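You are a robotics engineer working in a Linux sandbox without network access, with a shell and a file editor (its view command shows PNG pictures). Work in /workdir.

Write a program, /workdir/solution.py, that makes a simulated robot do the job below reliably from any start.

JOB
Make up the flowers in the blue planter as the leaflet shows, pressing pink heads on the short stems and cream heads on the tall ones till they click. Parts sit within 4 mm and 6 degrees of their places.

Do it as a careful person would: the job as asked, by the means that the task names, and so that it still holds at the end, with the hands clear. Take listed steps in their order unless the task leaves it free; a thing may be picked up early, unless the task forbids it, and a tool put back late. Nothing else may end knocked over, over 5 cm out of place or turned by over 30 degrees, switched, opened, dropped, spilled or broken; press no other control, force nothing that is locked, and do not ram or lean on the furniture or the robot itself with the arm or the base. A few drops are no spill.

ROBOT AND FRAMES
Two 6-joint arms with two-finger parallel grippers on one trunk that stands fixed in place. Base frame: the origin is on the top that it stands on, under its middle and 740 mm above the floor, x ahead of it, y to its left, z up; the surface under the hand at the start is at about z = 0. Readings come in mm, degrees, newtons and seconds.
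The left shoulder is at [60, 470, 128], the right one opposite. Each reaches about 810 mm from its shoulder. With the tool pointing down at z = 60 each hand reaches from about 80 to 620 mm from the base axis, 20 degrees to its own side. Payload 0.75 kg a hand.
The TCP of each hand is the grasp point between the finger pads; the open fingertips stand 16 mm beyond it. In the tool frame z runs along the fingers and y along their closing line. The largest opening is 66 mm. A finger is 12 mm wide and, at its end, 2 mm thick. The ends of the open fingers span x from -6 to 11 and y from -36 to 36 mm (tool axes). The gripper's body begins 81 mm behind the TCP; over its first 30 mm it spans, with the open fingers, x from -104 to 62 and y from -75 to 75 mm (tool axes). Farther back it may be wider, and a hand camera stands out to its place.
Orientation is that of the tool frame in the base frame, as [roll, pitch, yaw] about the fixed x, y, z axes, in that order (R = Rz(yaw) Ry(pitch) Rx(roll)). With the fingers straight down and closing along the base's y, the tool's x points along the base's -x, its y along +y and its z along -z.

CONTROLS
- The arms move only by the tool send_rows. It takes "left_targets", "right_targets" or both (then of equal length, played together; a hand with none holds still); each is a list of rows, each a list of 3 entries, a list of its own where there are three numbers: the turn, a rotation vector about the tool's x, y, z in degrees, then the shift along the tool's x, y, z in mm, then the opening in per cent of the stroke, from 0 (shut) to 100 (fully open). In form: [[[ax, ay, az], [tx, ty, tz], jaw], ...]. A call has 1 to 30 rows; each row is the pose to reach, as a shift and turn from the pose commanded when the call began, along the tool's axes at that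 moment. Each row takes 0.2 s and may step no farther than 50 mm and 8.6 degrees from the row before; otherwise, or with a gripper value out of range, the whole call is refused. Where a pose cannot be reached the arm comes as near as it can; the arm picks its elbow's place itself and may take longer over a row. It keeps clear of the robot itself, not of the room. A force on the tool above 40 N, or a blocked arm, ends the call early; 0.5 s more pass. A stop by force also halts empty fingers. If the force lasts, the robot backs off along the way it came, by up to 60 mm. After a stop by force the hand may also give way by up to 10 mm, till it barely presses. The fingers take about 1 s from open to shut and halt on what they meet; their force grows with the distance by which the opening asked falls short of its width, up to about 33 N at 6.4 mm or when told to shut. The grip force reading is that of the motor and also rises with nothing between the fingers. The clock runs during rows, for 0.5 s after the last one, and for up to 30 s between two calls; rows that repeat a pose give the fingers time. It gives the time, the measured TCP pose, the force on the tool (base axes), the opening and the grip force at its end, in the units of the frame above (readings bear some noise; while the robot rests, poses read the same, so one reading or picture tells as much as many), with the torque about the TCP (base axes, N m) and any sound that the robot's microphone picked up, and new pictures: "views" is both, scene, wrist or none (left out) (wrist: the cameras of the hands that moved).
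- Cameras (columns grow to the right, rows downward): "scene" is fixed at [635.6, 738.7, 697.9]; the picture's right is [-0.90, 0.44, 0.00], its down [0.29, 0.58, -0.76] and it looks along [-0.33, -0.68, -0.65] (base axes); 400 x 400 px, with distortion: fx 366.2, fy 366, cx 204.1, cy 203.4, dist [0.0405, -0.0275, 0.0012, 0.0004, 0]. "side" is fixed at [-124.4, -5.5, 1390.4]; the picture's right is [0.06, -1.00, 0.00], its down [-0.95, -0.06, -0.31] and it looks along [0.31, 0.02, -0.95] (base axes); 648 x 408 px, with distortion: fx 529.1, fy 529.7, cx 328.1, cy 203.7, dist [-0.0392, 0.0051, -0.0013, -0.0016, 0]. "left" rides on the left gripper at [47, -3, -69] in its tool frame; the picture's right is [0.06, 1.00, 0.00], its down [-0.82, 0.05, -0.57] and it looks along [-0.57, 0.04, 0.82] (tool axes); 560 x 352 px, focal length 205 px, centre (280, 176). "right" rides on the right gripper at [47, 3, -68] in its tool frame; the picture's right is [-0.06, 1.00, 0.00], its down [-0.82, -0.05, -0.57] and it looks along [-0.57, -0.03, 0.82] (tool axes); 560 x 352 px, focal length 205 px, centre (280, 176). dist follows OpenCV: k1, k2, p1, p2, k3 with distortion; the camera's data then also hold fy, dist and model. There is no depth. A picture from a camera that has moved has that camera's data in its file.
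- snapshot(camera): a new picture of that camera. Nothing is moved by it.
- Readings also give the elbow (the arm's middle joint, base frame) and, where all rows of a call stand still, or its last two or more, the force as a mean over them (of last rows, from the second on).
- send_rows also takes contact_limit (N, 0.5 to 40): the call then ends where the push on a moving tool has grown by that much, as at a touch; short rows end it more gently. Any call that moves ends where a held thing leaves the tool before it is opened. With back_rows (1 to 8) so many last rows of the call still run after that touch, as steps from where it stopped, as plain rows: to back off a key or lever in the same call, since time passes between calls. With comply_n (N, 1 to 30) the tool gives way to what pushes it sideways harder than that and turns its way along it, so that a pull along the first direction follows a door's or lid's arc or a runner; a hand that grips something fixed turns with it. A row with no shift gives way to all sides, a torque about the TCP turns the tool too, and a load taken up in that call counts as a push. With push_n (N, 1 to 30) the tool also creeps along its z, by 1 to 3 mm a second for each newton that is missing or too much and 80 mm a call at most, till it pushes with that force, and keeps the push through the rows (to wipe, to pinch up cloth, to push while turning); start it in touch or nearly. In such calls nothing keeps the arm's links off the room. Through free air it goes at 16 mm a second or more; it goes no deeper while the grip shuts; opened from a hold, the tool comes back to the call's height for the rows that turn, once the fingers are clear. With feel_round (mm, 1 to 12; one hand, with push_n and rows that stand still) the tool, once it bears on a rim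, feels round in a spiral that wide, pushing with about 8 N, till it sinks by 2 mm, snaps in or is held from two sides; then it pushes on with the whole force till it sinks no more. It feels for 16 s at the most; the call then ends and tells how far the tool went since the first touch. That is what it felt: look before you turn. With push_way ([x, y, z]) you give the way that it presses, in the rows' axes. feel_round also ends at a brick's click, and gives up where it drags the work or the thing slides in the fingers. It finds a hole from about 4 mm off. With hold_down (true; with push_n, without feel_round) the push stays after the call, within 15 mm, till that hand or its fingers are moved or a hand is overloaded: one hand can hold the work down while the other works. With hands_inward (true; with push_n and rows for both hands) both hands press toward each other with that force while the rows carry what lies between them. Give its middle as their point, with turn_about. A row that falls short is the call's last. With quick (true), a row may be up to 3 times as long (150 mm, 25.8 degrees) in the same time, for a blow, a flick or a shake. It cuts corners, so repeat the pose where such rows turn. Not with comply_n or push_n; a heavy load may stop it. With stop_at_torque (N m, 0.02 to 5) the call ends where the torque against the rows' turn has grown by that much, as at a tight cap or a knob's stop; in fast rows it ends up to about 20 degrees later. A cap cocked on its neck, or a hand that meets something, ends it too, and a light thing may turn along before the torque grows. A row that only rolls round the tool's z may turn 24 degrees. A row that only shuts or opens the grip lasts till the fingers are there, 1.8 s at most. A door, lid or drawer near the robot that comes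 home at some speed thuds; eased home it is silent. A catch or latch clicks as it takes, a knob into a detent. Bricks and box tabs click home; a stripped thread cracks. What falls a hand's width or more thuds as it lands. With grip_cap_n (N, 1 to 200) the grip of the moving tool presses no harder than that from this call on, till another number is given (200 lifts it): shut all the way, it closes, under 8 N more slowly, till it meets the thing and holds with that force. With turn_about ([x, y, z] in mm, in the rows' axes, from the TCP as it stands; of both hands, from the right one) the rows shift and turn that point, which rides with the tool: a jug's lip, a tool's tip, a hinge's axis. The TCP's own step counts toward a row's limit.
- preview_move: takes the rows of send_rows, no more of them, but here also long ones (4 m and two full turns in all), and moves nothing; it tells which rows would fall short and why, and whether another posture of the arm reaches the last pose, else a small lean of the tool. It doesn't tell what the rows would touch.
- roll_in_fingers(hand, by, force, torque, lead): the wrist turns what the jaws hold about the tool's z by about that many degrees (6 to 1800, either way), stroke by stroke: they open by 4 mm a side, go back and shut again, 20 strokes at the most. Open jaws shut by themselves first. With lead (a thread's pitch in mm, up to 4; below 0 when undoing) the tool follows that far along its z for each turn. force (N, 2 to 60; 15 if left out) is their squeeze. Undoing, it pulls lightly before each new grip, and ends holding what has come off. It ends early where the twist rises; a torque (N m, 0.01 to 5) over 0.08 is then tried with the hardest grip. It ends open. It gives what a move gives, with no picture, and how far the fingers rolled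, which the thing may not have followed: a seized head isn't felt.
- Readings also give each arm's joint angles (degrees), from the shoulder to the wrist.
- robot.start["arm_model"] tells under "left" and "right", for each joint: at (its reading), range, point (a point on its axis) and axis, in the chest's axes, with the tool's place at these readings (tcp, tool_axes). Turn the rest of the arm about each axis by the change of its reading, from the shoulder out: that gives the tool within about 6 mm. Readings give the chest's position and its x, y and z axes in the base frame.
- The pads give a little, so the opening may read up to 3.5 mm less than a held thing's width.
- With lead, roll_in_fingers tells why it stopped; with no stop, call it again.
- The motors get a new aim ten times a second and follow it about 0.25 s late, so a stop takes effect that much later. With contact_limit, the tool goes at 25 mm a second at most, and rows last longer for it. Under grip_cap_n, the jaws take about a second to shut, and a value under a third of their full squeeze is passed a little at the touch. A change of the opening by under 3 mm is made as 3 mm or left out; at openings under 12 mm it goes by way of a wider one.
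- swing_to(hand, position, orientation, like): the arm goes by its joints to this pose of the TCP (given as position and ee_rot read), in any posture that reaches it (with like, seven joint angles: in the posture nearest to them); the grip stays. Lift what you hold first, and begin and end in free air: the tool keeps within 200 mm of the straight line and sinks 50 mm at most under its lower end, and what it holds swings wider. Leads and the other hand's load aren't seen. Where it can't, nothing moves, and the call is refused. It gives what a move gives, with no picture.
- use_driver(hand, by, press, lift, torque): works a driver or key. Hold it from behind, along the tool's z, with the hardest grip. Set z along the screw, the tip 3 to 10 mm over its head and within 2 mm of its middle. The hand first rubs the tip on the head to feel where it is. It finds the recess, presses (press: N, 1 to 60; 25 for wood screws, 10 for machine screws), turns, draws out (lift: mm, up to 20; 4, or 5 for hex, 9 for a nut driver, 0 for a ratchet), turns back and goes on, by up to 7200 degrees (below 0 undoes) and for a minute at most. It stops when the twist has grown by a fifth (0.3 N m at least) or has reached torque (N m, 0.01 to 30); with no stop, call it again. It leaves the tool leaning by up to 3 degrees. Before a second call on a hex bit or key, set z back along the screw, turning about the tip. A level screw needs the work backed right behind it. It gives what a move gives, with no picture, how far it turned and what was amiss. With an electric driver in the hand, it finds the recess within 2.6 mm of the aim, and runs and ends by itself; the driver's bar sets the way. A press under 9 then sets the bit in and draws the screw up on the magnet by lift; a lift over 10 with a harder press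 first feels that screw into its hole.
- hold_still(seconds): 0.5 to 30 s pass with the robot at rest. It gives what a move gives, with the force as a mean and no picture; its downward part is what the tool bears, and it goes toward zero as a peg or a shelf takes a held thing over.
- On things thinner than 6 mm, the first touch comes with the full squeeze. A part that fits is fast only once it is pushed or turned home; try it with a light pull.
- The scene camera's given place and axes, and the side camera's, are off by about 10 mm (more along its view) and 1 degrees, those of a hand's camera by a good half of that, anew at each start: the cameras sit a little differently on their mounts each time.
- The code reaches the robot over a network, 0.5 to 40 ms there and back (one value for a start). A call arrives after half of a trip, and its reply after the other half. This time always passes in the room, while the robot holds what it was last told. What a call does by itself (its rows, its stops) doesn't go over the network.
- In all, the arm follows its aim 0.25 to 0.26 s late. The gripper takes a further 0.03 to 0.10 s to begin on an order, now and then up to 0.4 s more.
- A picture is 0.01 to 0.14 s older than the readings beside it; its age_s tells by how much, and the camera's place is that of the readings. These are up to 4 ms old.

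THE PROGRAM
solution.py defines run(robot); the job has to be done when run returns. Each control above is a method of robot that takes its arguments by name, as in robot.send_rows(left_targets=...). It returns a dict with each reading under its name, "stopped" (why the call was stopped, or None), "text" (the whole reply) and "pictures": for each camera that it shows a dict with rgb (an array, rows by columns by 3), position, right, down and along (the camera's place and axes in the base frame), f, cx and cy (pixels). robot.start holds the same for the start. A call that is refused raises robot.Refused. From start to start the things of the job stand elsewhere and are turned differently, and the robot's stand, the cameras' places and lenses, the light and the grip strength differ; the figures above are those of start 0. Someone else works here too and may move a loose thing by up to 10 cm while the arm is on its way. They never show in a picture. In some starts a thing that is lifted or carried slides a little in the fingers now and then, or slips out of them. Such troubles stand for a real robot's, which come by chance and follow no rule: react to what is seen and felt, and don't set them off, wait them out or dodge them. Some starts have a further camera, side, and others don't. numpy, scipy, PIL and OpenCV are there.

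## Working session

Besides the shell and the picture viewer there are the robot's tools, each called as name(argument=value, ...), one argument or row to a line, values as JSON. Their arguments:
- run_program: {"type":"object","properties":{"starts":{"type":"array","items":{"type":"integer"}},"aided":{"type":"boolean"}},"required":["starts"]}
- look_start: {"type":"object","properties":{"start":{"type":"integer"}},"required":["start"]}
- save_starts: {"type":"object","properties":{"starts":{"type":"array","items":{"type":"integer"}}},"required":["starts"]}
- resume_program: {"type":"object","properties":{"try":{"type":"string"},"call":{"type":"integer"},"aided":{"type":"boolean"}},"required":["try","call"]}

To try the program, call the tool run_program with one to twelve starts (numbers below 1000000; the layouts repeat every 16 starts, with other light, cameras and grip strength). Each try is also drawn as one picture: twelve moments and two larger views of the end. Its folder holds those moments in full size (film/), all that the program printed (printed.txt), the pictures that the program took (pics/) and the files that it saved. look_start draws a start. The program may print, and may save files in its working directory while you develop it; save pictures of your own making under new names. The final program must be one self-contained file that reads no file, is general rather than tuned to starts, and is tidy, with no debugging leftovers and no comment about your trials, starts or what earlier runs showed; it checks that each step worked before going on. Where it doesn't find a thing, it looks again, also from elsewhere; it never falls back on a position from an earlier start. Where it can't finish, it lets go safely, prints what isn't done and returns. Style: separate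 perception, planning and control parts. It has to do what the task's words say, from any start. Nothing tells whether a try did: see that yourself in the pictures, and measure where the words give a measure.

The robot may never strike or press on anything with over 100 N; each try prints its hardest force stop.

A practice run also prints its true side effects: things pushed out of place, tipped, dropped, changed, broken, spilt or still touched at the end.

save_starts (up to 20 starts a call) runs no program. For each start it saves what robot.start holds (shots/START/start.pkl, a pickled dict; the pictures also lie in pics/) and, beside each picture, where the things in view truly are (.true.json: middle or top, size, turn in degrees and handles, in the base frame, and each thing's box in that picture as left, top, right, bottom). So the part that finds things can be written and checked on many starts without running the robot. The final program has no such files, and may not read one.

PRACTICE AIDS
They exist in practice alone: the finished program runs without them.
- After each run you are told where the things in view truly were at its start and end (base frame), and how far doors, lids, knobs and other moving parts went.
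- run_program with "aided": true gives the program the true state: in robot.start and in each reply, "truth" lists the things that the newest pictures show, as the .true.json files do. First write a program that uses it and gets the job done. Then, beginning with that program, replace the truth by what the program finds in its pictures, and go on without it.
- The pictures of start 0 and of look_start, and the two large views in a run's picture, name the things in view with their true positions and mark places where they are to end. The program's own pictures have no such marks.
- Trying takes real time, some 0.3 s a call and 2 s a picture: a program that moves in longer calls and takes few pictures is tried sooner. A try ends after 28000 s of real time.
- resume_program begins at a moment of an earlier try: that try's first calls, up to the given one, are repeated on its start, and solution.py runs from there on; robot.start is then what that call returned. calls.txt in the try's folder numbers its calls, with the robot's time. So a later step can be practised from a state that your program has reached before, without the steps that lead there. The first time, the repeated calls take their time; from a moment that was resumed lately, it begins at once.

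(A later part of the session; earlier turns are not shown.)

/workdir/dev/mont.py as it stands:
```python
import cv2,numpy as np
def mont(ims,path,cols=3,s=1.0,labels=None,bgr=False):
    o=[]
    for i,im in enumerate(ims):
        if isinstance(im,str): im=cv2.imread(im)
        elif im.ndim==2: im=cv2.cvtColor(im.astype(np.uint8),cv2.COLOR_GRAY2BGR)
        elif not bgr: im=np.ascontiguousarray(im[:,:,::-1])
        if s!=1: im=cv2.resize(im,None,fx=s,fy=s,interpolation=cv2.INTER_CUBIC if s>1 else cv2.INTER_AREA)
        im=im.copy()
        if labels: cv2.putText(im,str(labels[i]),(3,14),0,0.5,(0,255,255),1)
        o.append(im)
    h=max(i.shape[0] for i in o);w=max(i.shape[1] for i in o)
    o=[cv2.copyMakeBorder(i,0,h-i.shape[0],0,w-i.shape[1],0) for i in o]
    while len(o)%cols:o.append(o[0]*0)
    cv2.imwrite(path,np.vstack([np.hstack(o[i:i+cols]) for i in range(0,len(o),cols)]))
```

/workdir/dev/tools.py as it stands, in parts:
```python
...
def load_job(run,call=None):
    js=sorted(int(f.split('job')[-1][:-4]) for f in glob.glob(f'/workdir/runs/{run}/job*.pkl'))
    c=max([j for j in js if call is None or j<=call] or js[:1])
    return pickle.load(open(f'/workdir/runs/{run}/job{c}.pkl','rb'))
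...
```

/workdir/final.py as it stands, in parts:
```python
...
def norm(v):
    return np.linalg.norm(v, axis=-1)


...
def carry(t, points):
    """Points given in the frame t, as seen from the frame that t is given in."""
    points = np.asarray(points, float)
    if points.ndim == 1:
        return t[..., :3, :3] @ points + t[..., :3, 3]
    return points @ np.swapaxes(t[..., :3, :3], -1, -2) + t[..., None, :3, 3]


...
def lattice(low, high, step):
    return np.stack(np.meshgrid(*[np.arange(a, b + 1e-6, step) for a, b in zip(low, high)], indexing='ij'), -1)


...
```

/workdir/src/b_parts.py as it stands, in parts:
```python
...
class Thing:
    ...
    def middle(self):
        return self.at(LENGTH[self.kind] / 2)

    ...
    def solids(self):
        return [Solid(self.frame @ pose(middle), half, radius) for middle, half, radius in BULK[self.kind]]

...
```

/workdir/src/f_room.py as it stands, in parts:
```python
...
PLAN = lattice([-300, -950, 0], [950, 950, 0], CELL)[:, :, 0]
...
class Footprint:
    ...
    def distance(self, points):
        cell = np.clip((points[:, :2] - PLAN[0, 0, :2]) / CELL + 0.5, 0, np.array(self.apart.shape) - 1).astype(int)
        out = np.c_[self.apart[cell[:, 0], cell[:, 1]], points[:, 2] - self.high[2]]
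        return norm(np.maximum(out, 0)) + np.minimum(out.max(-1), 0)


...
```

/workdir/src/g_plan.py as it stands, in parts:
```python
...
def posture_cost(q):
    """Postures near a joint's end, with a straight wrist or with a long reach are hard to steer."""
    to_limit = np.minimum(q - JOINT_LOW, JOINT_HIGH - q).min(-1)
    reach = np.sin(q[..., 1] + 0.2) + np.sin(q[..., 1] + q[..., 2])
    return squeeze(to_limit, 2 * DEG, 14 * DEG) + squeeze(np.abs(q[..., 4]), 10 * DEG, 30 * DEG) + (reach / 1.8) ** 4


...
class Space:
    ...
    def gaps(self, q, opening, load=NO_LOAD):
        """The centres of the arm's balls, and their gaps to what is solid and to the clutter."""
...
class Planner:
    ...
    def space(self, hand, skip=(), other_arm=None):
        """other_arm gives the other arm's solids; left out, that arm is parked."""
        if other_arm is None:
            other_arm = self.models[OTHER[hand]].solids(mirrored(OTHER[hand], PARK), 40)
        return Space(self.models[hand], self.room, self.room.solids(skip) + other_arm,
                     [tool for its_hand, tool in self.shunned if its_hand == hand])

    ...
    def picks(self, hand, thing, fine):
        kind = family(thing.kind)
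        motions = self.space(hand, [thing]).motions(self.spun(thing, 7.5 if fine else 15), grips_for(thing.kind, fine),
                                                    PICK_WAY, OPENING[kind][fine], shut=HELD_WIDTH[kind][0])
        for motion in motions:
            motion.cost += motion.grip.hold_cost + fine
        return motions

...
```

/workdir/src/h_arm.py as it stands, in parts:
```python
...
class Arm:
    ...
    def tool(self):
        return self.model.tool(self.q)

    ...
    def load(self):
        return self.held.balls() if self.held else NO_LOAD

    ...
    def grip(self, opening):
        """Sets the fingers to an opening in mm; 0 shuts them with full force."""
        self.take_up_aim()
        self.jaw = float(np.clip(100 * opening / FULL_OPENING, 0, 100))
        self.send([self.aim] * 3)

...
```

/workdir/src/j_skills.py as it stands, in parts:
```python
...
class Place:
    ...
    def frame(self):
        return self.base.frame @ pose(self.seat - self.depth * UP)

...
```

```bash
cd /workdir && cat dev/t30.py dev/t29.py dev/t28.py dev/tools.py dev/sm.sh dev/ed.py dev/devlog.py
```

```text
from tools import *
ims=[]
for s,p in eval(sys.argv[1]):
    E,R,T=pickle.load(open(f'/workdir/dev/rooms/room{s}.pkl','rb')); P=Planner(E,R)
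    th=min(R.things,key=lambda a:norm(a.middle[:2]-p))
    ms=sorted(P.all_picks(th),key=lambda m:m.cost)
    print(s,th.kind,th.at(0).round(),th.axis)
    for m in ms[:2]:
        if not np.isfinite(m.cost): break
        sp=P.space(m.hand,[th]); c,hard,soft=sp.gaps(m.postures,m.opening); g=[]
        for nm,sl in (('fing',np.s_[:FINGER_BALLS]),('body',np.s_[FINGER_BALLS:])):
            k=np.unravel_index(hard[:,sl].argmin(),hard[:,sl].shape); pt=c[:,sl][k]
            names=['trunk']*4+['sheet']*len(R.sheets)+['unk']+[a.kind for a in R.things if a is not th for _ in a.solids()]
            d=[x.distance(pt[None])[0] for x in R.solids([th])]; who=names[np.argmin(d)] if min(d)<pt[2] else 'table'
            g.append(f'{nm} {hard[:,sl].min():.1f} {who} st{k[0]} soft {soft[:,sl].min():.1f}')
        print('   ',m.hand,round(m.cost,1),'a',round(np.degrees(np.arccos(-m.grip.tool[2,2]))),'s',carry(m.grip.tool,[3,0,4])[2].round(),'post',posture_cost(m.postures).max().round(1),g)
    if '-p' in sys.argv:
        V=load_survey(s)[1]
        ok=[v for v in V if (np.abs(v.project(th.middle)[0]-[280,150])<[240,120]).all() and v.project(th.middle)[1]>0]
        for v in sorted(ok,key=lambda v:norm(v.eye-th.middle))[:3:2]:
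            c=v.project(th.middle); r=max(12,int(130*v.focal/c[1])); im=cv2.getRectSubPix(v.rgb,(2*r,2*r),c[0].astype(float).tolist())
            im=cv2.resize(np.clip(im*(170/v.model.table_colour),0,255).astype(np.uint8),(290,290),interpolation=cv2.INTER_CUBIC)
            for z,col in((0,(255,0,0)),(LENGTH[th.kind],(0,0,255))): cv2.circle(im,((v.project(th.at(z))[0]-c[0])*145/r+145).astype(int),2,col,-1)
            cv2.putText(im,str(s),(3,14),0,.5,(255,255,0)); ims.append(im)
if ims: mont(ims,'/workdir/v/a.png',4)
"""offline plan of the whole job on the stored rooms"""
from tools import *
class FakeRig: pass
for s in map(int,[a for a in sys.argv[1:] if a[0]!='-']):
    E,R,T=pickle.load(open(f'/workdir/dev/rooms/room{s}.pkl','rb')); job=Job.__new__(Job); job.rig=FakeRig(); job.rig.room=R; job.rig.planner=P=Planner(E,R); job.done={}; job.within_reach=set()
    out=[]; t0=time.process_time()
    for kind,k in STEPS:
        place=job.place_of(kind,k,job.done); t=time.process_time()
        if kind=='block' and job.in_the_way(place):
            for b in job.in_the_way(place):
                th,tr=job.choose([b],None); out.append(f'away:{tr.cost:.0f}' if tr else 'away:FAIL')
                if tr: b.frame=tr.goal.frames[0]
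        urgent=job.hemmed_in() if kind!='block' else []
        for b in [u for u in urgent if u.kind!=kind]:
            th,tr=job.choose([b],None); out.append(f'early {b.kind}:{tr.cost:.0f}' if tr else 'early:FAIL'); job.within_reach.add(b)
            if tr: b.frame=tr.goal.frames[0]
        urgent=[u for u in urgent if u.kind==kind]; out+=['!']*bool(urgent)
        th,tr=job.choose(urgent or job.loose(kind),place.goal())
        if not th: out.append(f'{kind[:2]}:FAIL'); th=job.loose(kind)[0]; print('   fail',kind,th.middle,th.axis)
        else:
            how='R'*(not tr.goal.fitted)+'H'*bool(tr.handover); a=np.degrees(np.arccos(-tr.pick.grip.tool[2,2]))
            out.append(f"{kind[:2]}:{tr.pick.hand[0]}{how}{tr.cost:.0f}"+(f'({tr.pick.cost:.0f})' if tr.pick.cost>6 else ''))
            if '-v' in sys.argv: print(kind,k,th.middle.round(),how,tr.pick.hand,'a',round(a),'cost',round(tr.pick.cost,1),round(tr.place.cost,1),round(tr.cost,1),(tr.pick.postures[2]/DEG).round(),(tr.place.postures[2]/DEG).round(),round(time.process_time()-t,1))
        job.done[kind,k]=place.settle(th)
    print(s,' '.join(out),'t',round(time.process_time()-t0),flush=True)
from tools import *
import e_find
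ims=[]
for s in map(int,sys.argv[1:]):
    E,V,T,P=load_survey(s); t=time.process_time()
    R=Room(V); t1=time.process_time(); ev=Evidence(V)
    R.things=[b for k in('planter','block') if (b:=find_box(ev,k,WORK_LOW,WORK_HIGH))]+find_small_parts(ev,WORK_LOW,WORK_HIGH,R.may_hold_part); c0=R.covered.copy(); R.mark_out()
    print(s,round(t1-t,1),round(time.process_time()-t1,1),[len(R.of_kind(k)) for k in SHAPES])
    pickle.dump((E,R,T),open(f'/workdir/dev/rooms/room{s}.pkl','wb'))
    im=np.zeros(PLAN.shape,np.uint8); im[c0]=50; im[R.covered]=120; im[R.unknown.apart<0]+=np.uint8([0,0,80]); f=lambda p:((p[...,:2]-PLAN[0,0,:2])/CELL)[...,::-1].astype(np.int32)
    for a in R.sheets: cv2.polylines(im,[cv2.convexHull(f(carry(a.frame,a.half*np.array(list(itertools.product((-1,1),repeat=3))))))],True,(255,255,255))
    if R.rack is not None: cv2.polylines(im,[cv2.convexHull(f(carry(R.rack,RACK_SIZE*lattice([-.5]*3,[.5]*3,1).reshape(-1,3))))],True,(255,0,0))
    for a in R.things: cv2.polylines(im,[cv2.convexHull(f(a.corners))],True,{'pink head':(255,80,160),'cream head':(255,255,120),'planter':(80,140,255),'block':(220,150,60)}.get(a.kind,(0,255,0)))
    ims.append(im[::-1,::-1][20:215,15:345])
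mont(ims,'/workdir/v/a.png',4,1,sys.argv[1:])
import sys,pickle,time,json,glob; sys.path.insert(0,'/workdir/src'); sys.path.insert(0,'/workdir/dev')
import importlib,os
for _m in sorted(os.listdir('/workdir/src')):
    if _m.endswith('.py'): exec(f'from {_m[:-3]} import *')
from mont import mont
np.set_printoptions(linewidth=200,suppress=True,precision=2)
def old_views(run,E=None,tag=''):
    L=pickle.load(open(f'/workdir/runs/{run}/log.pkl','rb')); E=E or {h:ArmModel(h,L[0]) for h in SIDE}; V=[]
    for l in L[1:]:
        for h,p in l.get('pictures',{}).items():
            if h in SIDE and l['tag'].startswith(tag):
                v=View(E,h,l); v.l=l; v.tag=l['tag']; V.append(v)
    return E,V
def open_mask0(v):
    dark=(cv2.blur(v.rgb.max(2),(3,3))<70).astype(np.uint8); dark[:120]=0
    dark=cv2.morphologyEx(dark,cv2.MORPH_OPEN,np.ones((5,5),np.uint8))
    return cv2.dilate(dark,np.ones((3,3),np.uint8))==0
def ortho(v,origin,ex,ey,w,h,res=0.25):
    """picture resampled on a plane: origin at the centre, ex right, ey up"""
    a=(np.arange(int(w/res))+.5)*res-w/2;b=h/2-(np.arange(int(h/res))+.5)*res
    P=np.array(origin,float)+a[None,:,None]*np.array(ex,float)+b[:,None,None]*np.array(ey,float)
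    uv,d=v.project(P); uv[d<1]=-9
    return cv2.remap(v.rgb,uv[...,0].astype(np.float32),uv[...,1].astype(np.float32),cv2.INTER_CUBIC)
def grid(im,w,h,res,step=10,x0=0,y0=0):
    im=im.copy();o=im.copy()
    for x in np.arange(np.ceil((x0-w/2)/step)*step,x0+w/2,step):
        c=int(round((x-x0+w/2)/res-.5));cv2.line(o,(c,0),(c,im.shape[0]),(255,255,255),1);cv2.putText(im,'%d'%x,(c+1,im.shape[0]-3),0,.35,(255,255,0),1)
    for y in np.arange(np.ceil((y0-h/2)/step)*step,y0+h/2,step):
        c=int(round((h/2-(y-y0))/res-.5));cv2.line(o,(0,c),(im.shape[1],c),(255,255,255),1);cv2.putText(im,'%d'%y,(1,c-2),0,.35,(255,255,0),1)
    return cv2.addWeighted(im,.7,o,.3,0)
def survey_run(s): return f'01{5 if s<8 else 6}_start{s}'
def all_truth(L):
    T={}
    for l in L:
        t=l.get('truth') or []
        for a in (t['things'] if isinstance(t,dict) else t): T[(a['name'],tuple(a['centre']))]=a
    return list(T.values())
def true_axis(a): return np.sin(a['tilt']*DEG)*heading((a['yaw']-90)*DEG)+np.cos(a['tilt']*DEG)*UP
def load_survey(s):
    E,P=pickle.load(open(f'/workdir/runs/{survey_run(s)}/cal.pkl','rb'))
    L=pickle.load(open(f'/workdir/runs/{survey_run(s)}/log.pkl','rb'))
    V=old_views(survey_run(s),E,'survey')[1]
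    for h in SIDE: E[h].table_colour=measure_table_colour([v for v in V if v.hand==h])
    return E,V,all_truth(L[:20]),P
def level_warp(v,im,z,res=2,x0=-120,x1=860,y0=-720,y1=720):
    xs=np.arange(x1,x0,-res);ys=np.arange(y1,y0,-res)
    P=np.stack(np.broadcast_arrays(xs[:,None],ys[None],z),-1); uv,d=v.project(P); uv[d<1]=-9
    return cv2.remap(im,uv[...,0].astype(np.float32),uv[...,1].astype(np.float32),cv2.INTER_LINEAR,borderValue=[np.nan]*4)

def overlay(v,frame,shape,zoom=5,pad=10,size=None,edges=True):
    o=list(outline(v,frame,shape)); 
    c=v.project(carry(frame,np.vstack([p.corners for p in shape])))[0]
    lo=np.clip(c.min(0)-pad,0,[550,342]).astype(int); hi=np.clip(c.max(0)+pad,lo+8,[560,352]).astype(int)
    if size: zoom=size/max(hi-lo)
    im=np.clip(v.rgb[lo[1]:hi[1],lo[0]:hi[0]]*(170/v.model.table_colour),0,255).astype(np.uint8)
    im=cv2.resize(im,None,fx=zoom,fy=zoom,interpolation=cv2.INTER_CUBIC)
    for piece,P,px,n in o:
        m,w=find_edges(v,piece.colour,px,n,1.5)
        for p,nn,mm,ww in zip(px,n,m,w):
            cv2.circle(im,tuple(((p-lo+.5)*zoom).astype(int)),1,(255,255,0) if ww>.5 else (255,0,0),-1)
    return im
def true_frame(a,O=np.zeros(3)):
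    c=np.array(a['centre'])+O; n=a['name']
    if 'planter' in n or 'block' in n: return pose(c-UP*a['size'][2]/2,axis_turn(2,a['yaw']*DEG))
    ax=true_axis(a); return upright_frame(c-ax*a['size'][2]/2,ax)
def kind_of(a):
    n=a['name']
    for k,w in (('planter','planter'),('block','block'),('sprig','sprig'),('short stem','short'),('tall stem','tall'),('pink head','pink'),('cream head','cream')):
        if w in n: return k

def stream(run,lo=0,hi=10**9):
    """{call: (name,args,reply)} with decoded pictures"""
    out={}
    with open(f'/workdir/runs/{run}/log.pkl','rb') as f:
        while True:
            try: c,n,k,d=pickle.load(f)
            except EOFError: break
            if c>hi: break
            if c>=lo:
                d['pictures']={h:dict(p,rgb=cv2.imdecode(p['rgb'],1)) for h,p in d['pictures'].items()}
                out[c]=(n,k,d)
    return out
def load_job(run,call=None):
    js=sorted(int(f.split('job')[-1][:-4]) for f in glob.glob(f'/workdir/runs/{run}/job*.pkl'))
    c=max([j for j in js if call is None or j<=call] or js[:1])
    return pickle.load(open(f'/workdir/runs/{run}/job{c}.pkl','rb'))
def set_reply(job,S,call):
    rep=dict(job.rig.link.reply)
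    for c in sorted(S):
        if c<=call: rep.update(S[c][2])
    job.rig.link.reply=rep
def truths(d,word=''):
    t=d.get('truth') or []
    return [a for a in (t['things'] if isinstance(t,dict) else t) if word in a['name']]
#!/bin/bash
# summary of runs: sm.sh 028
for d in /workdir/runs/$1_start*; do echo "== $(basename $d) $(tail -1 $d/calls.txt 2>/dev/null)"; grep -E "SETBACK|CRASH|Error|missed|feeling|TRUTH|END|handover$|handover |relay|! .*(stopped|reach)" $d/out.txt | grep -v "^[0-9]* handover [0-9]\|PICK" | cut -c1-${2:-170}; done
def sub(f,*pairs):
    f='/workdir/src/'+f; s=open(f).read()
    for a,b in zip(pairs[::2],pairs[1::2]):
        assert a in s,(f,a[:70]); s=s.replace(a,b)
    open(f,'w').write(s)
def cut(f,a,b,new=''):
    f='/workdir/src/'+f; s=open(f).read(); i=s.index(a); j=s.index(b,i) if b else len(s)
    open(f,'w').write(s[:i]+new+s[j:])
"""development logging: out.txt, overlay pictures, checkpoints"""
import pickle,time,os,sys
import numpy as np
S=dict(f=None,calls=0,clock=0,n=0,stop=None,show=True,robot=None)
class Stop(BaseException): pass
def fmt(a):
    if isinstance(a,np.ndarray): return np.array2string(a,precision=1 if np.abs(a).max(initial=0)>1.01 else 2,suppress_small=True,max_line_width=200,separator=' ')
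    if isinstance(a,(float,np.floating)): return f'{a:.2f}'.rstrip('0').rstrip('.')
    if isinstance(a,(list,tuple)): return '['+' '.join(map(fmt,a))+']'
    return str(a)
def log(*a,job=None):
    if S['f'] is None: return
    print(S['calls'],*map(fmt,a),*([f"t={S['clock']:.0f} cpu={time.process_time():.0f} mb={__import__('resource').getrusage(0).ru_maxrss//1024}"] if job else []),file=S['f'],flush=True)
    if job:
        r=job.rig.link.robot; job.rig.link.robot=None; rep=job.rig.link.reply; job.rig.link.reply={k:v for k,v in rep.items() if k!='pictures'}
        pickle.dump(job,open(f"job{S['calls']}.pkl",'wb')); job.rig.link.robot=r; job.rig.link.reply=rep
        if S['stop'] and S['stop'](a): raise Stop()
def show(tag,*items):
    if S['f'] is None or not S['show']: return
    import cv2
    from d_fit import outline,find_edges,carry
    from mont import mont
    ims=[]
    for v,frame,fit in items:
        o=list(outline(v,frame,fit.shape,fit.above,fit.screens))
        c=np.vstack([px for _,_,px,_ in o]) if o else np.array([[0,0],[559,351]])
        m=(c.min(0)+c.max(0))/2; r=max(np.ptp(c,axis=0).max()/2+12,35)
        lo=np.clip(m-r,0,[550,342]).astype(int); hi=np.clip(m+r,lo+8,[560,352]).astype(int); zoom=330/max(hi-lo)
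        im=cv2.resize(np.clip(v.rgb[lo[1]:hi[1],lo[0]:hi[0]]*(170/v.model.table_colour),0,255).astype(np.uint8),None,fx=zoom,fy=zoom,interpolation=cv2.INTER_CUBIC)
        for piece,P,px,n in o:
            mm,w=find_edges(v,piece.colour,px,n,1.5)
            for p,ww in zip(px,w): cv2.circle(im,tuple(((p-lo+.5)*zoom).astype(int)),1,(255,255,0) if ww>.5 else (255,0,0),-1)
        im=cv2.copyMakeBorder(im,0,max(0,330-im.shape[0]),0,max(0,330-im.shape[1]),0)[:330,:330].copy()
        cv2.putText(im,f"{S['calls']} {tag} {v.hand[0]} {fit.agreement:.2f}",(3,14),0,.5,(0,255,255)); ims.append(im)
    S['n']+=1
    cv2.imwrite(f"s_{S['calls']:04d}_{S['n']:03d}_{tag}.jpg",np.hstack(ims)[...,::-1])
SKIP=('stops so far','stopped in','left_','right_','chest','text','truth','pictures','clock','arm_model')
class Rec:
    def __init__(s,robot,calls=0):
        s.r=robot; s.start=robot.start; s.Refused=robot.Refused; S['f']=open('out.txt','w'); S['calls']=calls; s.g=open('log.pkl','wb'); s.keep('start',{},robot.start)
    def keep(s,name,k,r):
        import cv2
        d=dict(r); d['pictures']={h:dict(p,rgb=cv2.imencode('.png',p['rgb'])[1]) for h,p in (r.get('pictures') or {}).items() if h in('left','right')}
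        pickle.dump((S['calls'],name,k,d),s.g); s.g.flush()
    def __getattr__(s,name):
        def f(**k):
            r=getattr(s.r,name)(**k); S['calls']+=1; S['clock']=r.get('clock',S['clock']); s.keep(name,k,r)
            ex={k:v for k,v in r.items() if not k.startswith(SKIP) and 'allow' not in k and v}
            if ex: log('   !',name,ex)
            return r
        return f
def final(job):
    from a_geom import inverse,carry,pose,axis_turn,DEG,norm
    from b_parts import HOLES
    r=job.rig.link.robot.snapshot(camera='scene'); T=r.get('truth')
    if not T: return
    T=T['things'] if isinstance(T,dict) else T
    pl=[a for a in T if 'planter' in a['name']]
    if not pl: return
    F=inverse(pose(pl[0]['centre'],axis_turn(2,pl[0]['yaw']*DEG))); H=np.vstack([HOLES,-HOLES]); bad=[]
    for a in T:
        n=a['name']; p=carry(F,np.array(a['centre'],float))
        if 'planter' in n: continue
        z={'block':11,'sprig':47,'short':53,'tall':76.5,'pink':130,'cream':177}[next(k for k in('block','sprig','short','tall','pink','cream',' ') if k in n)] if any(k in n for k in('block','sprig','short','tall','pink','cream')) else None
        if z is None: continue
        e=norm(p[:2]) if 'block' in n else norm(H[:,:2]-p[:2]).min()
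        bad.append(f"{n.split()[0] if 'flower' in n else n.split()[-1]}:{e:.0f},{p[2]-z:.0f},{a['tilt']:.0f}"+'!!'*bool(e>3.5 or abs(p[2]-z)>2 or a['tilt']>5))
    log('TRUTH',' '.join(bad))
def main(robot,resume=None,stop=None,patch=None):
    import k_job,traceback
    S['stop']=stop
    if resume:
        job=pickle.load(open(f'/workdir/runs/{resume[0]}/job{resume[1]}.pkl','rb')); job.rig.link.robot=Rec(robot,resume[1]); job.rig.link.reply={**job.rig.link.reply,**robot.start}
    else: job=k_job.Job(Rec(robot))
    if patch: patch(job)
    try: job.run(); log('END',job=job); final(job)
    except Stop: pass
    except Exception: log('CRASH',traceback.format_exc()); raise
```

```bash
cd /workdir/dev && grep -n "STEP\|PICK\|SETBACK" ../runs/030_start17/out.txt | cut -c1-150 | head -60; ls ../runs/030_start17/job*.pkl | tr '\n' ' '
```

```text
2:78 STEP block None t=123 cpu=19 mb=446
3:78 PICK block [475.  65.  25.] left 1.1 2.4  
62:130 SETBACK the block did not go into its place
93:155 SETBACK the block did not go into its place
130:188 STEP sprig 0 t=323 cpu=25 mb=446
131:188 PICK sprig [ 112. -208.   27.] right 0.1 0.8  
179:230 STEP sprig 2 t=390 cpu=32 mb=446
180:230 PICK sprig [ 322. -163.   26.] left 1.1 1.6  
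228:274 STEP sprig 4 t=462 cpu=36 mb=446
229:274 PICK sprig [ 390. -321.   40.] right 0.1 5.4 handover 
292:335 STEP sprig 6 t=572 cpu=41 mb=446
293:335 SETBACK no way to take a sprig was found
321:355 SETBACK no way to take a sprig was found
350:373 SETBACK no way to take a sprig was found
374:389 SETBACK no way to take a sprig was found
398:405 SETBACK no way to take a sprig was found
422:421 SETBACK no way to take a sprig was found
446:438 SETBACK no way to take a sprig was found
470:454 SETBACK no way to take a sprig was found
494:470 SETBACK no way to take a sprig was found
518:486 SETBACK no way to take a sprig was found
519:486 STEP short stem 1 t=1080 cpu=62 mb=446
520:486 PICK short stem [ 457. -271.   71.] right 0.2 0.7  
564:527 STEP short stem 3 t=1151 cpu=75 mb=446
565:527 PICK short stem [ 457. -205.   72.] right 0.2 1.1  
606:567 STEP short stem 5 t=1221 cpu=79 mb=446
607:567 PICK short stem [ 456. -139.   72.] right 0.3 1.7  
657:610 STEP pink head 1 t=1282 cpu=82 mb=446
658:610 PICK pink head [244. 561.  20.] left 0 0.4  
712:661 SETBACK the pink head missed its stem
752:693 STEP pink head 3 t=1395 cpu=87 mb=446
753:693 PICK pink head [324. 408.  30.] left 0.1 0.3  
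805:742 SETBACK the pink head missed its stem
851:780 STEP pink head 5 t=1514 cpu=95 mb=446
852:780 PICK pink head [338. 116.  20.] left 0.5 0.7  
909:832 STEP tall stem 7 t=1592 cpu=101 mb=446
910:832 PICK tall stem [ 515. -305.   95.] right 0.2 0.7  
956:873 SETBACK the tall stem did not go into its place
993:904 STEP tall stem 8 t=1720 cpu=107 mb=446
994:904 PICK tall stem [ 514. -240.   96.] right 0.2 1  
1048:953 STEP tall stem 9 t=1812 cpu=121 mb=446
1049:953 PICK tall stem [ 514. -174.   95.] right 0.3 1.5  
1095:996 STEP tall stem 10 t=1886 cpu=127 mb=446
1096:996 PICK tall stem [ 513. -108.   95.] left 1.3 1.9  
1142:1039 STEP cream head 7 t=1955 cpu=132 mb=446
1143:1039 PICK cream head [249. 381.  20.] left 0 0.4  
1198:1087 STEP cream head 8 t=2022 cpu=138 mb=446
1199:1087 PICK cream head [338. 226.  20.] left 0.5 0.7  
1243:1127 SETBACK the cream head missed its stem
1287:1164 STEP cream head 9 t=2146 cpu=145 mb=446
1288:1164 PICK cream head [567. 357.  20.] left 0.5 0.7  
1349:1220 STEP cream head 10 t=2233 cpu=154 mb=446
1350:1220 PICK cream head [380. 299.  30.] left 0.7 0.8  
1406:1267 STEP inspect t=2305 cpu=157 mb=446
1475:1278 STEP sprig 6 t=2334 cpu=159 mb=446
1476:1278 PICK sprig [ 730. -214.   17.] right 35.2 46.7  relay
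1486:1291 SETBACK the fingers did not get round the sprig
1512:1308 PICK sprig [ 730. -214.   17.] right 35.3 44.7  relay
1538:1336 PICK sprig [442.  -1.  21.] left 2.7 3.9  
1576:1372 SETBACK the sprig did not go into its place
../runs/030_start17/job1039.pkl ../runs/030_start17/job1087.pkl ../runs/030_start17/job1164.pkl ../runs/030_start17/job1220.pkl ../runs/030_start17/job1267.pkl ../runs/030_start17/job1278.pkl ../runs/030_start17/job1410.pkl ../runs/030_start17/job188.pkl ../runs/030_start17/job230.pkl ../runs/030_start17/job274.pkl ../runs/030_start17/job335.pkl ../runs/030_start17/job486.pkl ../runs/030_start17/job527.pkl ../runs/030_start17/job567.pkl ../runs/030_start17/job610.pkl ../runs/030_start17/job693.pkl ../runs/030_start17/job78.pkl ../runs/030_start17/job780.pkl ../runs/030_start17/job832.pkl ../runs/030_start17/job904.pkl ../runs/030_start17/job953.pkl ../runs/030_start17/job996.pkl 
```

```bash
cd /workdir && cat src/a_geom.py
```

```text
import contextlib
import functools
import itertools

import cv2
import numpy as np
from scipy import ndimage
from scipy.optimize import least_squares
from scipy.sparse import coo_matrix
from scipy.sparse.csgraph import connected_components, dijkstra
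from scipy.spatial import cKDTree
from scipy.spatial.distance import cdist
from scipy.spatial.transform import Rotation
from devlog import log, show  # dev

# ======================================================================================
# Geometry and kinematics (mm, radians; a pose is a 4 x 4 matrix)
# ======================================================================================

DEG = np.pi / 180
EX, EY, UP = np.eye(3)
SIDE = {'left': 1.0, 'right': -1.0}
OTHER = {'left': 'right', 'right': 'left'}
JOINT_LOW = np.array([-170, -100, 27, -171, -102, -171]) * DEG
JOINT_HIGH = np.array([170, 67, 170, 171, 123, 171]) * DEG
ELBOW_OFFSET, LINK, WRIST_TO_TCP = 60.0, 300.0, 200.0
FULL_OPENING, PAD_MIDDLE = 66.0, 3.0
GRIP_POINT = np.array([PAD_MIDDLE, 0, 4])


def norm(v):
    return np.linalg.norm(v, axis=-1)


def unit(v):
    v = np.asarray(v, float)
    return v / np.maximum(norm(v), 1e-12)[..., None]


def axis_turn(axis, angle):
    """Rotation matrices about a base axis (0, 1 or 2), for one angle or an array of them."""
    angle = np.asarray(angle, float)
    out = np.zeros(angle.shape + (3, 3))
    i, j = (axis + 1) % 3, (axis + 2) % 3
    out[..., axis, axis] = 1
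    out[..., i, i] = out[..., j, j] = np.cos(angle)
    out[..., j, i] = np.sin(angle)
    out[..., i, j] = -out[..., j, i]
    return out


def turn(rotvec):
    return Rotation.from_rotvec(rotvec).as_matrix()


def turn_vector(matrix):
    return Rotation.from_matrix(matrix).as_rotvec()


def turn_between(a, b):
    """The shortest rotation that takes direction a to direction b."""
    a, b = unit(a), unit(b)
    axis = np.cross(a, b)
    angle = np.arctan2(norm(axis), a @ b)
    return turn(angle * unit(axis if norm(axis) > 1e-9 else np.cross(a, np.eye(3)[np.abs(a).argmin()])))


def pose(position=(0, 0, 0), rotation=np.eye(3)):
    position, rotation = np.asarray(position, float), np.asarray(rotation, float)
    out = np.zeros(np.broadcast_shapes(position.shape[:-1], rotation.shape[:-2]) + (4, 4))
    out[..., :3, :3], out[..., :3, 3], out[..., 3, 3] = rotation, position, 1
    return out


def inverse(t):
    back = np.swapaxes(t[..., :3, :3], -1, -2)
    return pose(-(back @ t[..., :3, 3:])[..., 0], back)


def carry(t, points):
    """Points given in the frame t, as seen from the frame that t is given in."""
    points = np.asarray(points, float)
    if points.ndim == 1:
        return t[..., :3, :3] @ points + t[..., :3, 3]
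    return points @ np.swapaxes(t[..., :3, :3], -1, -2) + t[..., None, :3, 3]


def shifted(t, by):
    out = t.copy()
    out[..., :3, 3] += by
    return out


def pose_gap(a, b):
    return norm(a[:3, 3] - b[:3, 3]), norm(turn_vector(a[:3, :3].T @ b[:3, :3]))


def pose_line(a, b, step, turn_step=6 * DEG):
    """Poses along the straight way from a (left out) to b."""
    far, angle = pose_gap(a, b)
    count = max(1, int(np.ceil(max(far / step, angle / turn_step))))
    share = np.arange(1, count + 1)[:, None] / count
    spin = turn_vector(a[:3, :3].T @ b[:3, :3])
    return pose(a[:3, 3] + share * (b[:3, 3] - a[:3, 3]), a[:3, :3] @ turn(share * spin))


def heading(angle):
    angle = np.asarray(angle, float)
    return np.stack([np.cos(angle), np.sin(angle), 0 * angle], -1)


def bearing(v):
    return np.arctan2(v[..., 1], v[..., 0])


def wrap(angle, period=2 * np.pi):
    return (angle + period / 2) % period - period / 2


def tool_axes(azimuth, tilt, roll=0.0):
    """Fingers leaning by tilt from straight down toward azimuth; at roll 0 the camera is under them."""
    return axis_turn(2, azimuth) @ axis_turn(1, np.pi - np.asarray(tilt)) @ axis_turn(2, roll)


def upright_frame(position, axis):
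    """A frame with its z along the axis and its y level."""
    axis = np.asarray(axis, float)
    return pose(position, axis_turn(2, bearing(axis)) @ axis_turn(1, np.arctan2(norm(axis[:2]), axis[2])))


def lattice(low, high, step):
    return np.stack(np.meshgrid(*[np.arange(a, b + 1e-6, step) for a, b in zip(low, high)], indexing='ij'), -1)


def sphere_directions(count):
    z = 1 - (np.arange(count) + 0.5) * 2 / count
    return heading(np.arange(count) * 2.39996) * np.sqrt(1 - z ** 2)[:, None] + z[:, None] * UP


class Solid:
    """A box, given by its middle frame and half sizes, swollen by a radius."""

    def __init__(self, frame, half, radius=0.0):
        self.frame, self.half, self.radius = frame, np.array(half, float), radius
        reach = np.abs(frame[:3, :3]) @ self.half + radius
        self.low, self.high = frame[:3, 3] - reach, frame[:3, 3] + reach

    def distance(self, points):
        out = np.abs((points - self.frame[:3, 3]) @ self.frame[:3, :3]) - self.half
        return norm(np.maximum(out, 0)) + np.minimum(out.max(-1), 0) - self.radius


class Balls:
    """A solid made of balls."""

    def __init__(self, centres, radii):
        self.centres, self.radii = centres, radii
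        self.low, self.high = (centres - radii[:, None]).min(0), (centres + radii[:, None]).max(0)

    def distance(self, points):
        return (cdist(points, self.centres) - self.radii).min(1)


def clearance(solids, points, horizon):
    """Each point's distance from the nearest solid, but no more than the horizon."""
    flat = points.reshape(-1, 3)
    gaps, columns = np.full(len(flat), float(horizon)), np.ascontiguousarray(flat.T)
    for solid in solids:
        near = np.flatnonzero((columns[2] < solid.high[2] + horizon) & (columns[1] < solid.high[1] + horizon)
                              & (columns[1] > solid.low[1] - horizon))
        near = near[(columns[0, near] > solid.low[0] - horizon) & (columns[0, near] < solid.high[0] + horizon)]
        if len(near):
            gaps[near] = np.minimum(gaps[near], solid.distance(flat[near]))
    return gaps.reshape(points.shape[:-1])


def in_sight(eye, points, screens, margin=0.5):
    """Whether the lines from the points to the eye pass all the screens by a margin."""
    toward = eye - points
    along = np.minimum(3 + margin + 170 * np.linspace(0, 1.3, 50) ** 1.5, norm(toward)[..., None] - 15)
    lines = points[..., None, :] + along[..., None] * unit(toward)[..., None, :]
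    return clearance(screens, lines, margin).min(-1) >= margin


def shoulder(hand):
    return np.array([60.0, 470.0 * SIDE[hand], 128.0])


def arm_frames(hand, q):
    """The frames of the upper arm (at the shoulder), the forearm (at the elbow), the wrist and the tool."""
    q = np.asarray(q, float)
    upper = axis_turn(2, q[..., 0]) @ axis_turn(1, q[..., 1])
    fore = upper @ axis_turn(1, q[..., 2])
    rolled = fore @ axis_turn(2, q[..., 3])
    tool = rolled @ axis_turn(1, q[..., 4]) @ axis_turn(2, q[..., 5])
    elbow = shoulder(hand) + upper @ np.array([ELBOW_OFFSET, 0, LINK])
    wrist = elbow + LINK * fore[..., 2]
    return (pose(shoulder(hand), upper), pose(elbow, fore), pose(wrist, rolled),
            pose(wrist + WRIST_TO_TCP * tool[..., 2], tool))


def forward(hand, q):
    return arm_frames(hand, q)[3]


def joints_for(hand, t, flip=False):
    """Joint angles for tool poses, with the wrist bent either way; the arm is stretched toward what is too far."""
    to_wrist = t[..., :3, 3] - WRIST_TO_TCP * t[..., :3, 2] - shoulder(hand)
    far, upper, skew = norm(to_wrist), np.hypot(ELBOW_OFFSET, LINK), np.arctan2(ELBOW_OFFSET, LINK)
    bend = np.arccos(np.clip((far ** 2 - upper ** 2 - LINK ** 2) / (2 * upper * LINK), -1, 1))
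    lean = (np.arctan2(norm(to_wrist[..., :2]), to_wrist[..., 2])
            - np.arctan2(LINK * np.sin(bend), upper + LINK * np.cos(bend)))
    azimuth = bearing(to_wrist)
    rest = np.swapaxes(axis_turn(2, azimuth) @ axis_turn(1, lean + bend), -1, -2) @ t[..., :3, :3]
    sign = np.where(flip, -1.0, 1.0)
    return np.stack([azimuth, lean - skew, bend + skew,
                     np.arctan2(sign * rest[..., 1, 2], sign * rest[..., 0, 2]),
                     sign * np.arccos(np.clip(rest[..., 2, 2], -1, 1)),
                     np.arctan2(sign * rest[..., 2, 1], -sign * rest[..., 2, 0])], -1)


def read_pose(reply, hand):
    return pose(reply[hand + '_position'], Rotation.from_euler('xyz', reply[hand + '_ee_rot'], True).as_matrix())


def read_joints(reply, hand):
    """The joint angles; they are worked out from the pose where possible, as that is read more finely."""
    mirror = -SIDE[hand]
    coarse = np.array(reply[hand + '_joint angles'])[[0, 1, 3, 4, 5, 6]] * DEG * [mirror, 1, 1, mirror, 1, mirror]
    fine = joints_for(hand, read_pose(reply, hand), coarse[4] < 0)
    return fine if np.abs(fine - coarse).max() < 2 * DEG else coarse


# Cross-sections of a finger: z, lowest x, highest x, and its two faces' distances from the pad.
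FINGER = np.array([[13.5, -3, 9, 0, 3], [9, -4, 9, 0, 4], [4, -5, 10, 0, 5.5], [-2, -7, 11, 0, 8],
                   [-9, -10, 12, 0, 11], [-17, -13, 14, 1, 15], [-27, -17, 17, 1, 20],
                   [-39, -21, 22, 2, 25], [-53, -27, 28, 3, 30], [-67, -24, 24, 3, 32]])
# Balls (x, y, z, radius) that cover the gripper's body, the forearm and the upper arm.
PALM = np.array([[x, y, -90, 19] for x in (-6, 7) for y in range(-60, 61, 20)]
                + [[-24, 0, -98, 21], [32, 0, -90, 14], [50, 0, -84, 15], [-92, 3, -120, 34], [-55, 0, -122, 25],
                   [-22, 0, -122, 24], [0, 0, -130, 24], [0, 0, -162, 31], [0, 0, -200, 44]], float)
FOREARM = np.array([[0, 0, z, 40] for z in range(0, 280, 38)], float)
UPPER_ARM = np.array([[0, 0, z, 42] for z in range(60, 301, 40)] + [[45, 0, 300, 48]], float)


def finger_balls(opening):
    balls = []
    for z, low, high, inner, outer in FINGER:
        radius = (outer - inner) / 2
        for x in np.linspace(low + radius, high - radius, 3 if z > -20 else 2 + (z < -45)):
            balls += [[x, side * (opening / 2 + inner + radius), z, radius * 1.12] for side in (-1, 1)]
    return np.array(balls)


FINGER_BALLS = len(finger_balls(0))
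HAND_BALLS = FINGER_BALLS + len(PALM)
ARM_BALLS = HAND_BALLS + len(FOREARM) + len(UPPER_ARM)
NO_LOAD = np.zeros((0, 4))


class ArmModel:
    """An arm as it truly is: it differs from its readings by joint zeros, its camera's seat and its footing."""

    SPREAD = np.r_[np.array([1.2, 0.4, 0.5, 3.2, 1.8, 3.0]) * DEG,
                   [5.0] * 3, [0.7 * DEG] * 3, [2.0] * 3, [0.3 * DEG] * 2]

    def __init__(self, hand, start):
        picture = start['pictures'][hand]
        camera = pose(picture['position'], np.array([picture['right'], picture['down'], picture['along']]).T)
        self.hand, self.given_mount = hand, inverse(read_pose(start, hand)) @ camera
        self.table_colour = np.ones(3)
        self.set_errors(0 * self.SPREAD)

    def set_errors(self, errors):
        self.zeros, lean = errors[:6], turn(np.r_[errors[15:], 0])
        self.footing = pose(errors[12:15] + shoulder(self.hand) - lean @ shoulder(self.hand), lean)
        self.mount = pose(self.given_mount[:3, 3] + errors[6:9], turn(errors[9:12]) @ self.given_mount[:3, :3])

    def tool(self, q):
        return self.footing @ forward(self.hand, q + self.zeros)

    def joints(self, t, flip):
        """The readings at which the tool has these poses; NaN where out of reach."""
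        q = wrap(joints_for(self.hand, inverse(self.footing) @ t, flip) - self.zeros)
        return np.where(np.all((q > JOINT_LOW) & (q < JOINT_HIGH), -1)[..., None], q, np.nan)

    def balls(self, q, opening, load=NO_LOAD):
        """Centres and radii of balls that cover the arm: fingers first, the load (tool frame) last."""
        upper, fore, _, tool = arm_frames(self.hand, q + self.zeros)
        groups = ((tool, finger_balls(opening)), (tool, PALM), (fore, FOREARM), (upper, UPPER_ARM), (tool, load))
        return (np.concatenate([carry(self.footing @ frame, balls[:, :3]) for frame, balls in groups], -2),
                np.concatenate([balls[:, 3] for _, balls in groups]))

    def solids(self, q, opening, load=NO_LOAD):
        centres, radii = self.balls(q, opening, load)
        cuts = [FINGER_BALLS, HAND_BALLS, HAND_BALLS + len(FOREARM), ARM_BALLS]
        return [Balls(*group) for group in zip(np.split(centres, cuts), np.split(radii, cuts)) if len(group[1])]
```

```bash
cd /workdir/dev && cat > t45.py <<'E'
"""why a pick is tight, from a job checkpoint: t45 RUN CALL x y"""
from tools import *
import g_plan
job=load_job(sys.argv[1],int(sys.argv[2])); R=job.rig.room; P=job.rig.planner; P.shunned.clear()
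p=np.array(sys.argv[3:5],float)
th=min(R.things,key=lambda a:norm(a.middle[:2]-p))
print(th.kind,th.at(0),th.axis,'top',th.at(LENGTH[th.kind]))
print('unknown from x', PLAN[(R.unknown.apart<0)&(np.abs(PLAN[...,1]-p[1])<3)][:,0].min())
for s in R.sheets: print('sheet',s.frame[:3,3],s.half,s.frame[:3,2])
print('rack',R.rack[:3,3],R.rack[:3,0])
g_plan.WORST_COST=float(sys.argv[5]) if len(sys.argv)>5 else 200
def why(th):
    ms=sorted([m for h in SIDE for m in P.picks(h,th,True)],key=lambda m:m.cost)
    for m in ms[:6]:
        if not np.isfinite(m.cost): break
        sp=P.space(m.hand,[th]); c,hard,soft=sp.gaps(m.postures,m.opening); g=[]
        names=['trunk']*len(R.TRUNK)+['sheet']*len(R.sheets)+['rack','unk']+[a.kind for a in R.things if a is not th for _ in a.solids()]
        for nm,sl in (('fing',np.s_[:FINGER_BALLS]),('palm',np.s_[FINGER_BALLS:HAND_BALLS]),('arm',np.s_[HAND_BALLS:])):
            k=np.unravel_index(hard[:,sl].argmin(),hard[:,sl].shape); pt=c[:,sl][k]
            d=[x.distance(pt[None])[0] for x in R.solids([th])]; who=names[np.argmin(d)] if min(d)<pt[2] else 'table'
            g.append(f'{nm} {hard[:,sl].min():.1f} {who} st{k[0]} soft {soft[:,sl].min():.1f}')
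        T=P.models[m.hand].tool(m.postures[2])
        print('   ',m.hand,round(m.cost,1),'a',round(np.degrees(np.arccos(-m.grip.tool[2,2]))),'s',carry(m.grip.tool,[3,0,4])[2].round(),'post',posture_cost(m.postures).max().round(1),'z',T[:3,2],(m.postures[2]/DEG).round(),g)
why(th)
E
python t45.py 030_start17 335 730 -214; sed -n 1476,1540p ../runs/030_start17/out.txt | cut -c1-170; python - <<'E'
import json
print(json.load(open('/workdir/shots/1/pics/'+[f for f in __import__('os').listdir('/workdir/shots/1/pics') if 'scene.true' in f][0])).keys() if 0 else '')
E
ls /workdir/shots/1/pics
```

```text
sprig [ 774.22 -241.89    4.09] [-0.83  0.51  0.24] top [ 673.43 -179.56   33.08]
unknown from x 815.0
sheet [638.55  73.33 128.27] [237.08 179.52   2.92] [ 0.87 -0.02 -0.5 ]
sheet [816.65  69.55 128.27] [237.08 179.52   2.92] [-0.87  0.02 -0.5 ]
rack [ 454.48 -205.66    0.  ] [ 0.01 -1.    0.  ]
    right 50.3 a 65 s 41.0 post 3.0 z [ 0.56  0.41 -0.72] [16. 62. 37. 23. 39. 54.] ['fing -0.0 table st2 soft -19.3', 'palm 24.9 table st2 soft -9.8', 'arm -10.2 tall stem st2 soft 42.0']
    right 52.5 a 65 s 49.0 post 2.0 z [ 0.56  0.41 -0.72] [17. 60. 41. 23. 37. 54.] ['fing 1.9 table st2 soft -17.9', 'palm 26.8 table st2 soft -7.0', 'arm -13.4 tall stem st2 soft 42.0']
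    right 54.4 a 65 s 55.0 post 1.7 z [ 0.56  0.41 -0.72] [17. 59. 44. 23. 36. 54.] ['fing 3.3 table st2 soft -16.4', 'palm 27.6 tall stem st0 soft -5.6', 'arm -14.6 tall stem st2 soft 42.0']
    right 57.7 a 45 s 42.0 post 2.1 z [ 0.7   0.07 -0.71] [ 24.  60.  41. -19.  35.  88.] ['fing -0.1 table st2 soft -13.1', 'palm -2.4 tall stem st0 soft -6.3', 'arm -13.3 tall stem st2 soft 42.0']
    right 58.8 a 65 s 55.0 post 1.3 z [ 0.62  0.46 -0.64] [  17.   55.   54.   38.   25. -137.] ['fing 2.8 table st2 soft -18.9', 'palm -5.0 tall stem st0 soft -16.5', 'arm -14.5 tall stem st2 soft 42.0']
    right 59.1 a 65 s 41.0 post 2.3 z [ 0.56  0.41 -0.72] [  17.   61.   39.   23.   38. -125.] ['fing -0.0 table st2 soft -18.1', 'palm 8.6 sheet st2 soft -9.5', 'arm -14.2 tall stem st2 soft 42.0']
1278 PICK sprig [ 730. -214.   17.] right 35.2 46.7  relay
1278 move right [[14 32 71 25 35 -125] [16 43 65 25 31 -128]]
1279    off [-0.24 -0.25  0.05  0.09  0.32 -0.42]
1280 confirm sprig 1 107 [ 0.03  0.42 -0.2 ] [-0.99 -0.11  0.  ]
1283 confirm sprig 1 144 [-0.42  0.7  -0.38] [-0.9 -1.1  0. ]
1285 confirm sprig 0.99 88 [-0.13  0.82  0.52] [-0.13 -0.08 -0.  ]
1286       creep [ 2.8 -0.4 -9.2] [-1.2  0.1  0.7]
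1287       creep [ 1.7  1.3 -9.5] [-0.5  0.4  1.3]
1288       creep [4.2 2.1 0.2] [4.5 2.1 0.8]
1289       creep [ 2.5  1.8 -4.4] [-7.7 -2.4  0.4]
1291 SETBACK the fingers did not get round the sprig
1291 move right [[-15 -30 100 0 90 0]]
1292    off [-0.65 -0.06  0.04  0.16 -0.18 -0.7 ]
1293 move right [[22 22 78 17 29 127]]
1294    off [-0.16 -0.38  0.02 -0.01  0.56  0.1 ]
1294 viewpoint right [-136.   -2.  236.]
1295 move right [[4 23 96 96 26 120]]
1296    off [ 0.1 -0.1 -0.2 -1.4 -0.4  1. ]
1296 viewpoint right [-103. -179.  174.]
1297 move right [[13 42 38 25 62 147]]
1298    off [-0.08 -0.28  0.57  0.3  -0.34 -0.16]
1298 viewpoint right [-50. -50. 261.]
1299 move right [[32 20 81 -10 35 104] [32 22 85 -12 29 106]]
1300    off [-0.02 -0.47  0.43 -0.15 -0.09  0.2 ]
1300 viewpoint right [-207.   54.  168.]
1301 move right [[-15 -30 100 0 90 0]]
1302    off [ 0.32  0.31 -0.2   0.16  0.29  0.11]
1302 move left [[-33 39 38 -39 43 -139]]
1303    off [ 0.02  0.04 -0.13  0.2  -0.09 -0.08]
1303 viewpoint left [-160.  278.  357.]
1304 move left [[-23 36 53 -42 51 120]]
1306    off [-0.09 -0.21 -0.11  0.36  0.32 -0.28]
1306 viewpoint left [-111.  409.  228.]
1307 move left [[15 -30 100 0 90 0]]
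1308    off [-0.39 -0.25  0.38  0.37 -0.13 -0.18]
1308 found [[sprig [ 730. -214.   17.] [-0.81  0.53  0.24]]]
1308 PICK sprig [ 730. -214.   17.] right 35.3 44.7  relay
1308 move right [[12 13 63 -7 72 60] [26 44 63 -25 32 97]]
1309    off [ 0.02 -0.3  -0.29 -0.05  0.64  0.02]
1310 confirm sprig 1 40 [0.09 0.15 0.1 ] [ 0.16 -0.54  0.  ]
1313 confirm sprig 0.99 26 [-0.1   0.13  0.11] [ 0.29  0.48 -0.  ]
1315 confirm sprig 1 5 [-0.25  0.02 -0.04] [0.05 0.47 0.  ]
1315       creep [ 7.  -0.2 -6.4] [-9.1 -4.9  1.2]
1316       creep [ 3.8 -0.9 -4.7] [-9.4 -4.5  1.4]
1317       creep [ 1.6  0.6 -2.7] [-9.7 -4.5  0.2]
1318       creep [0.39 0.25 0.03] [-10.7  -4.3   1.4]
1319 closed 4 32.4 [-30.1  -0.   42.3] [ 0.71  0.   -0.7 ]
1320 HOLD sprig right 9.3  relay
1320 move right [[18 47 48 -27 50 80] [46 25 62 -33 59 87] [62 37 70 -45 51 88]]
1322    off [-0.01 -0.45  0.34 -0.08 -0.09  0.46]
1323       creep [  1.3  -0.  -12.9] [0.3 0.2 0.7]
1324       creep [  1.2  -0.3 -11.1] [-0.9  0.5  1.6]
1325       creep [ 1.4 -0.2 -6.9] [-1.5 -2.3  1.2]
1326       creep [ 1.4  0.1 -4.9] [-2.4 -3.5  1.2]
1327       creep [ 0.3  0.1 -3.8] [-1.1 -3.2  0.9]
1328       creep [-0.2 -0.1 -3.8] [-2.6 -4.   3.2]
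1329       creep [-0.7 -0.8 -3.7] [-1.8 -4.5  3.7]
1330       creep [-1.2 -1.3 -3.5] [-0.4  1.   5.7]
1331       creep [-1.4 -1.2 -3. ] [-0.4  1.6  5.5]
1332       creep [-1.7 -0.9 -2.3] [2.3 4.  5.4]
1333       creep [-1.9  0.2 -0.7] [5.  5.4 5.8]
1334       creep [-1.8  1.2  0.6] [3.6 5.  7.5]
1336 PICK sprig [442.  -1.  21.] left 2.7 3.9  
1336 move right [[-15 -30 100 0 90 0]]
1337    off [ 0.57  0.45 -0.33 -0.26 -0.02  0.72]

000_left.json
000_left.png
000_left.true.json
000_right.json
000_right.png
000_right.true.json
000_scene.json
000_scene.png
000_scene.true.json
000_side.json
000_side.png
000_side.true.json
```

```bash
cd /workdir/dev && cat > t46.py <<'E'
"""covered map of a job checkpoint"""
from tools import *
ims=[]
for run,c in eval(sys.argv[1]):
    job=load_job(run,c); R=job.rig.room
    im=np.zeros(PLAN.shape,np.uint8); im[R.covered]=120; im[R.unknown.apart<0]+=np.uint8([0,0,80]); f=lambda p:((p[...,:2]-PLAN[0,0,:2])/CELL)[...,::-1].astype(np.int32)
    for a in R.sheets: cv2.polylines(im,[cv2.convexHull(f(carry(a.frame,a.half*np.array(list(itertools.product((-1,1),repeat=3))))))],True,(255,255,255))
    if R.rack is not None: cv2.polylines(im,[cv2.convexHull(f(carry(R.rack,RACK_SIZE*lattice([-.5]*3,[.5]*3,1).reshape(-1,3))))],True,(255,0,0))
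    for a in R.things: cv2.polylines(im,[cv2.convexHull(f(a.corners))],True,{'pink head':(255,80,160),'cream head':(255,255,120),'planter':(80,140,255),'block':(220,150,60)}.get(a.kind,(0,255,0)))
    ims.append(cv2.resize(im[::-1,::-1][0:215,15:345],None,fx=2,fy=2,interpolation=0))
im=cv2.imread('/workdir/shots/1/pics/000_side.png')[...,::-1]
ims.append(cv2.resize(im,(660,430)))
mont(ims,'/workdir/v/a.png',2)
E
python t46.py "[('030_start17',335)]"
```

```text
(no output)
```

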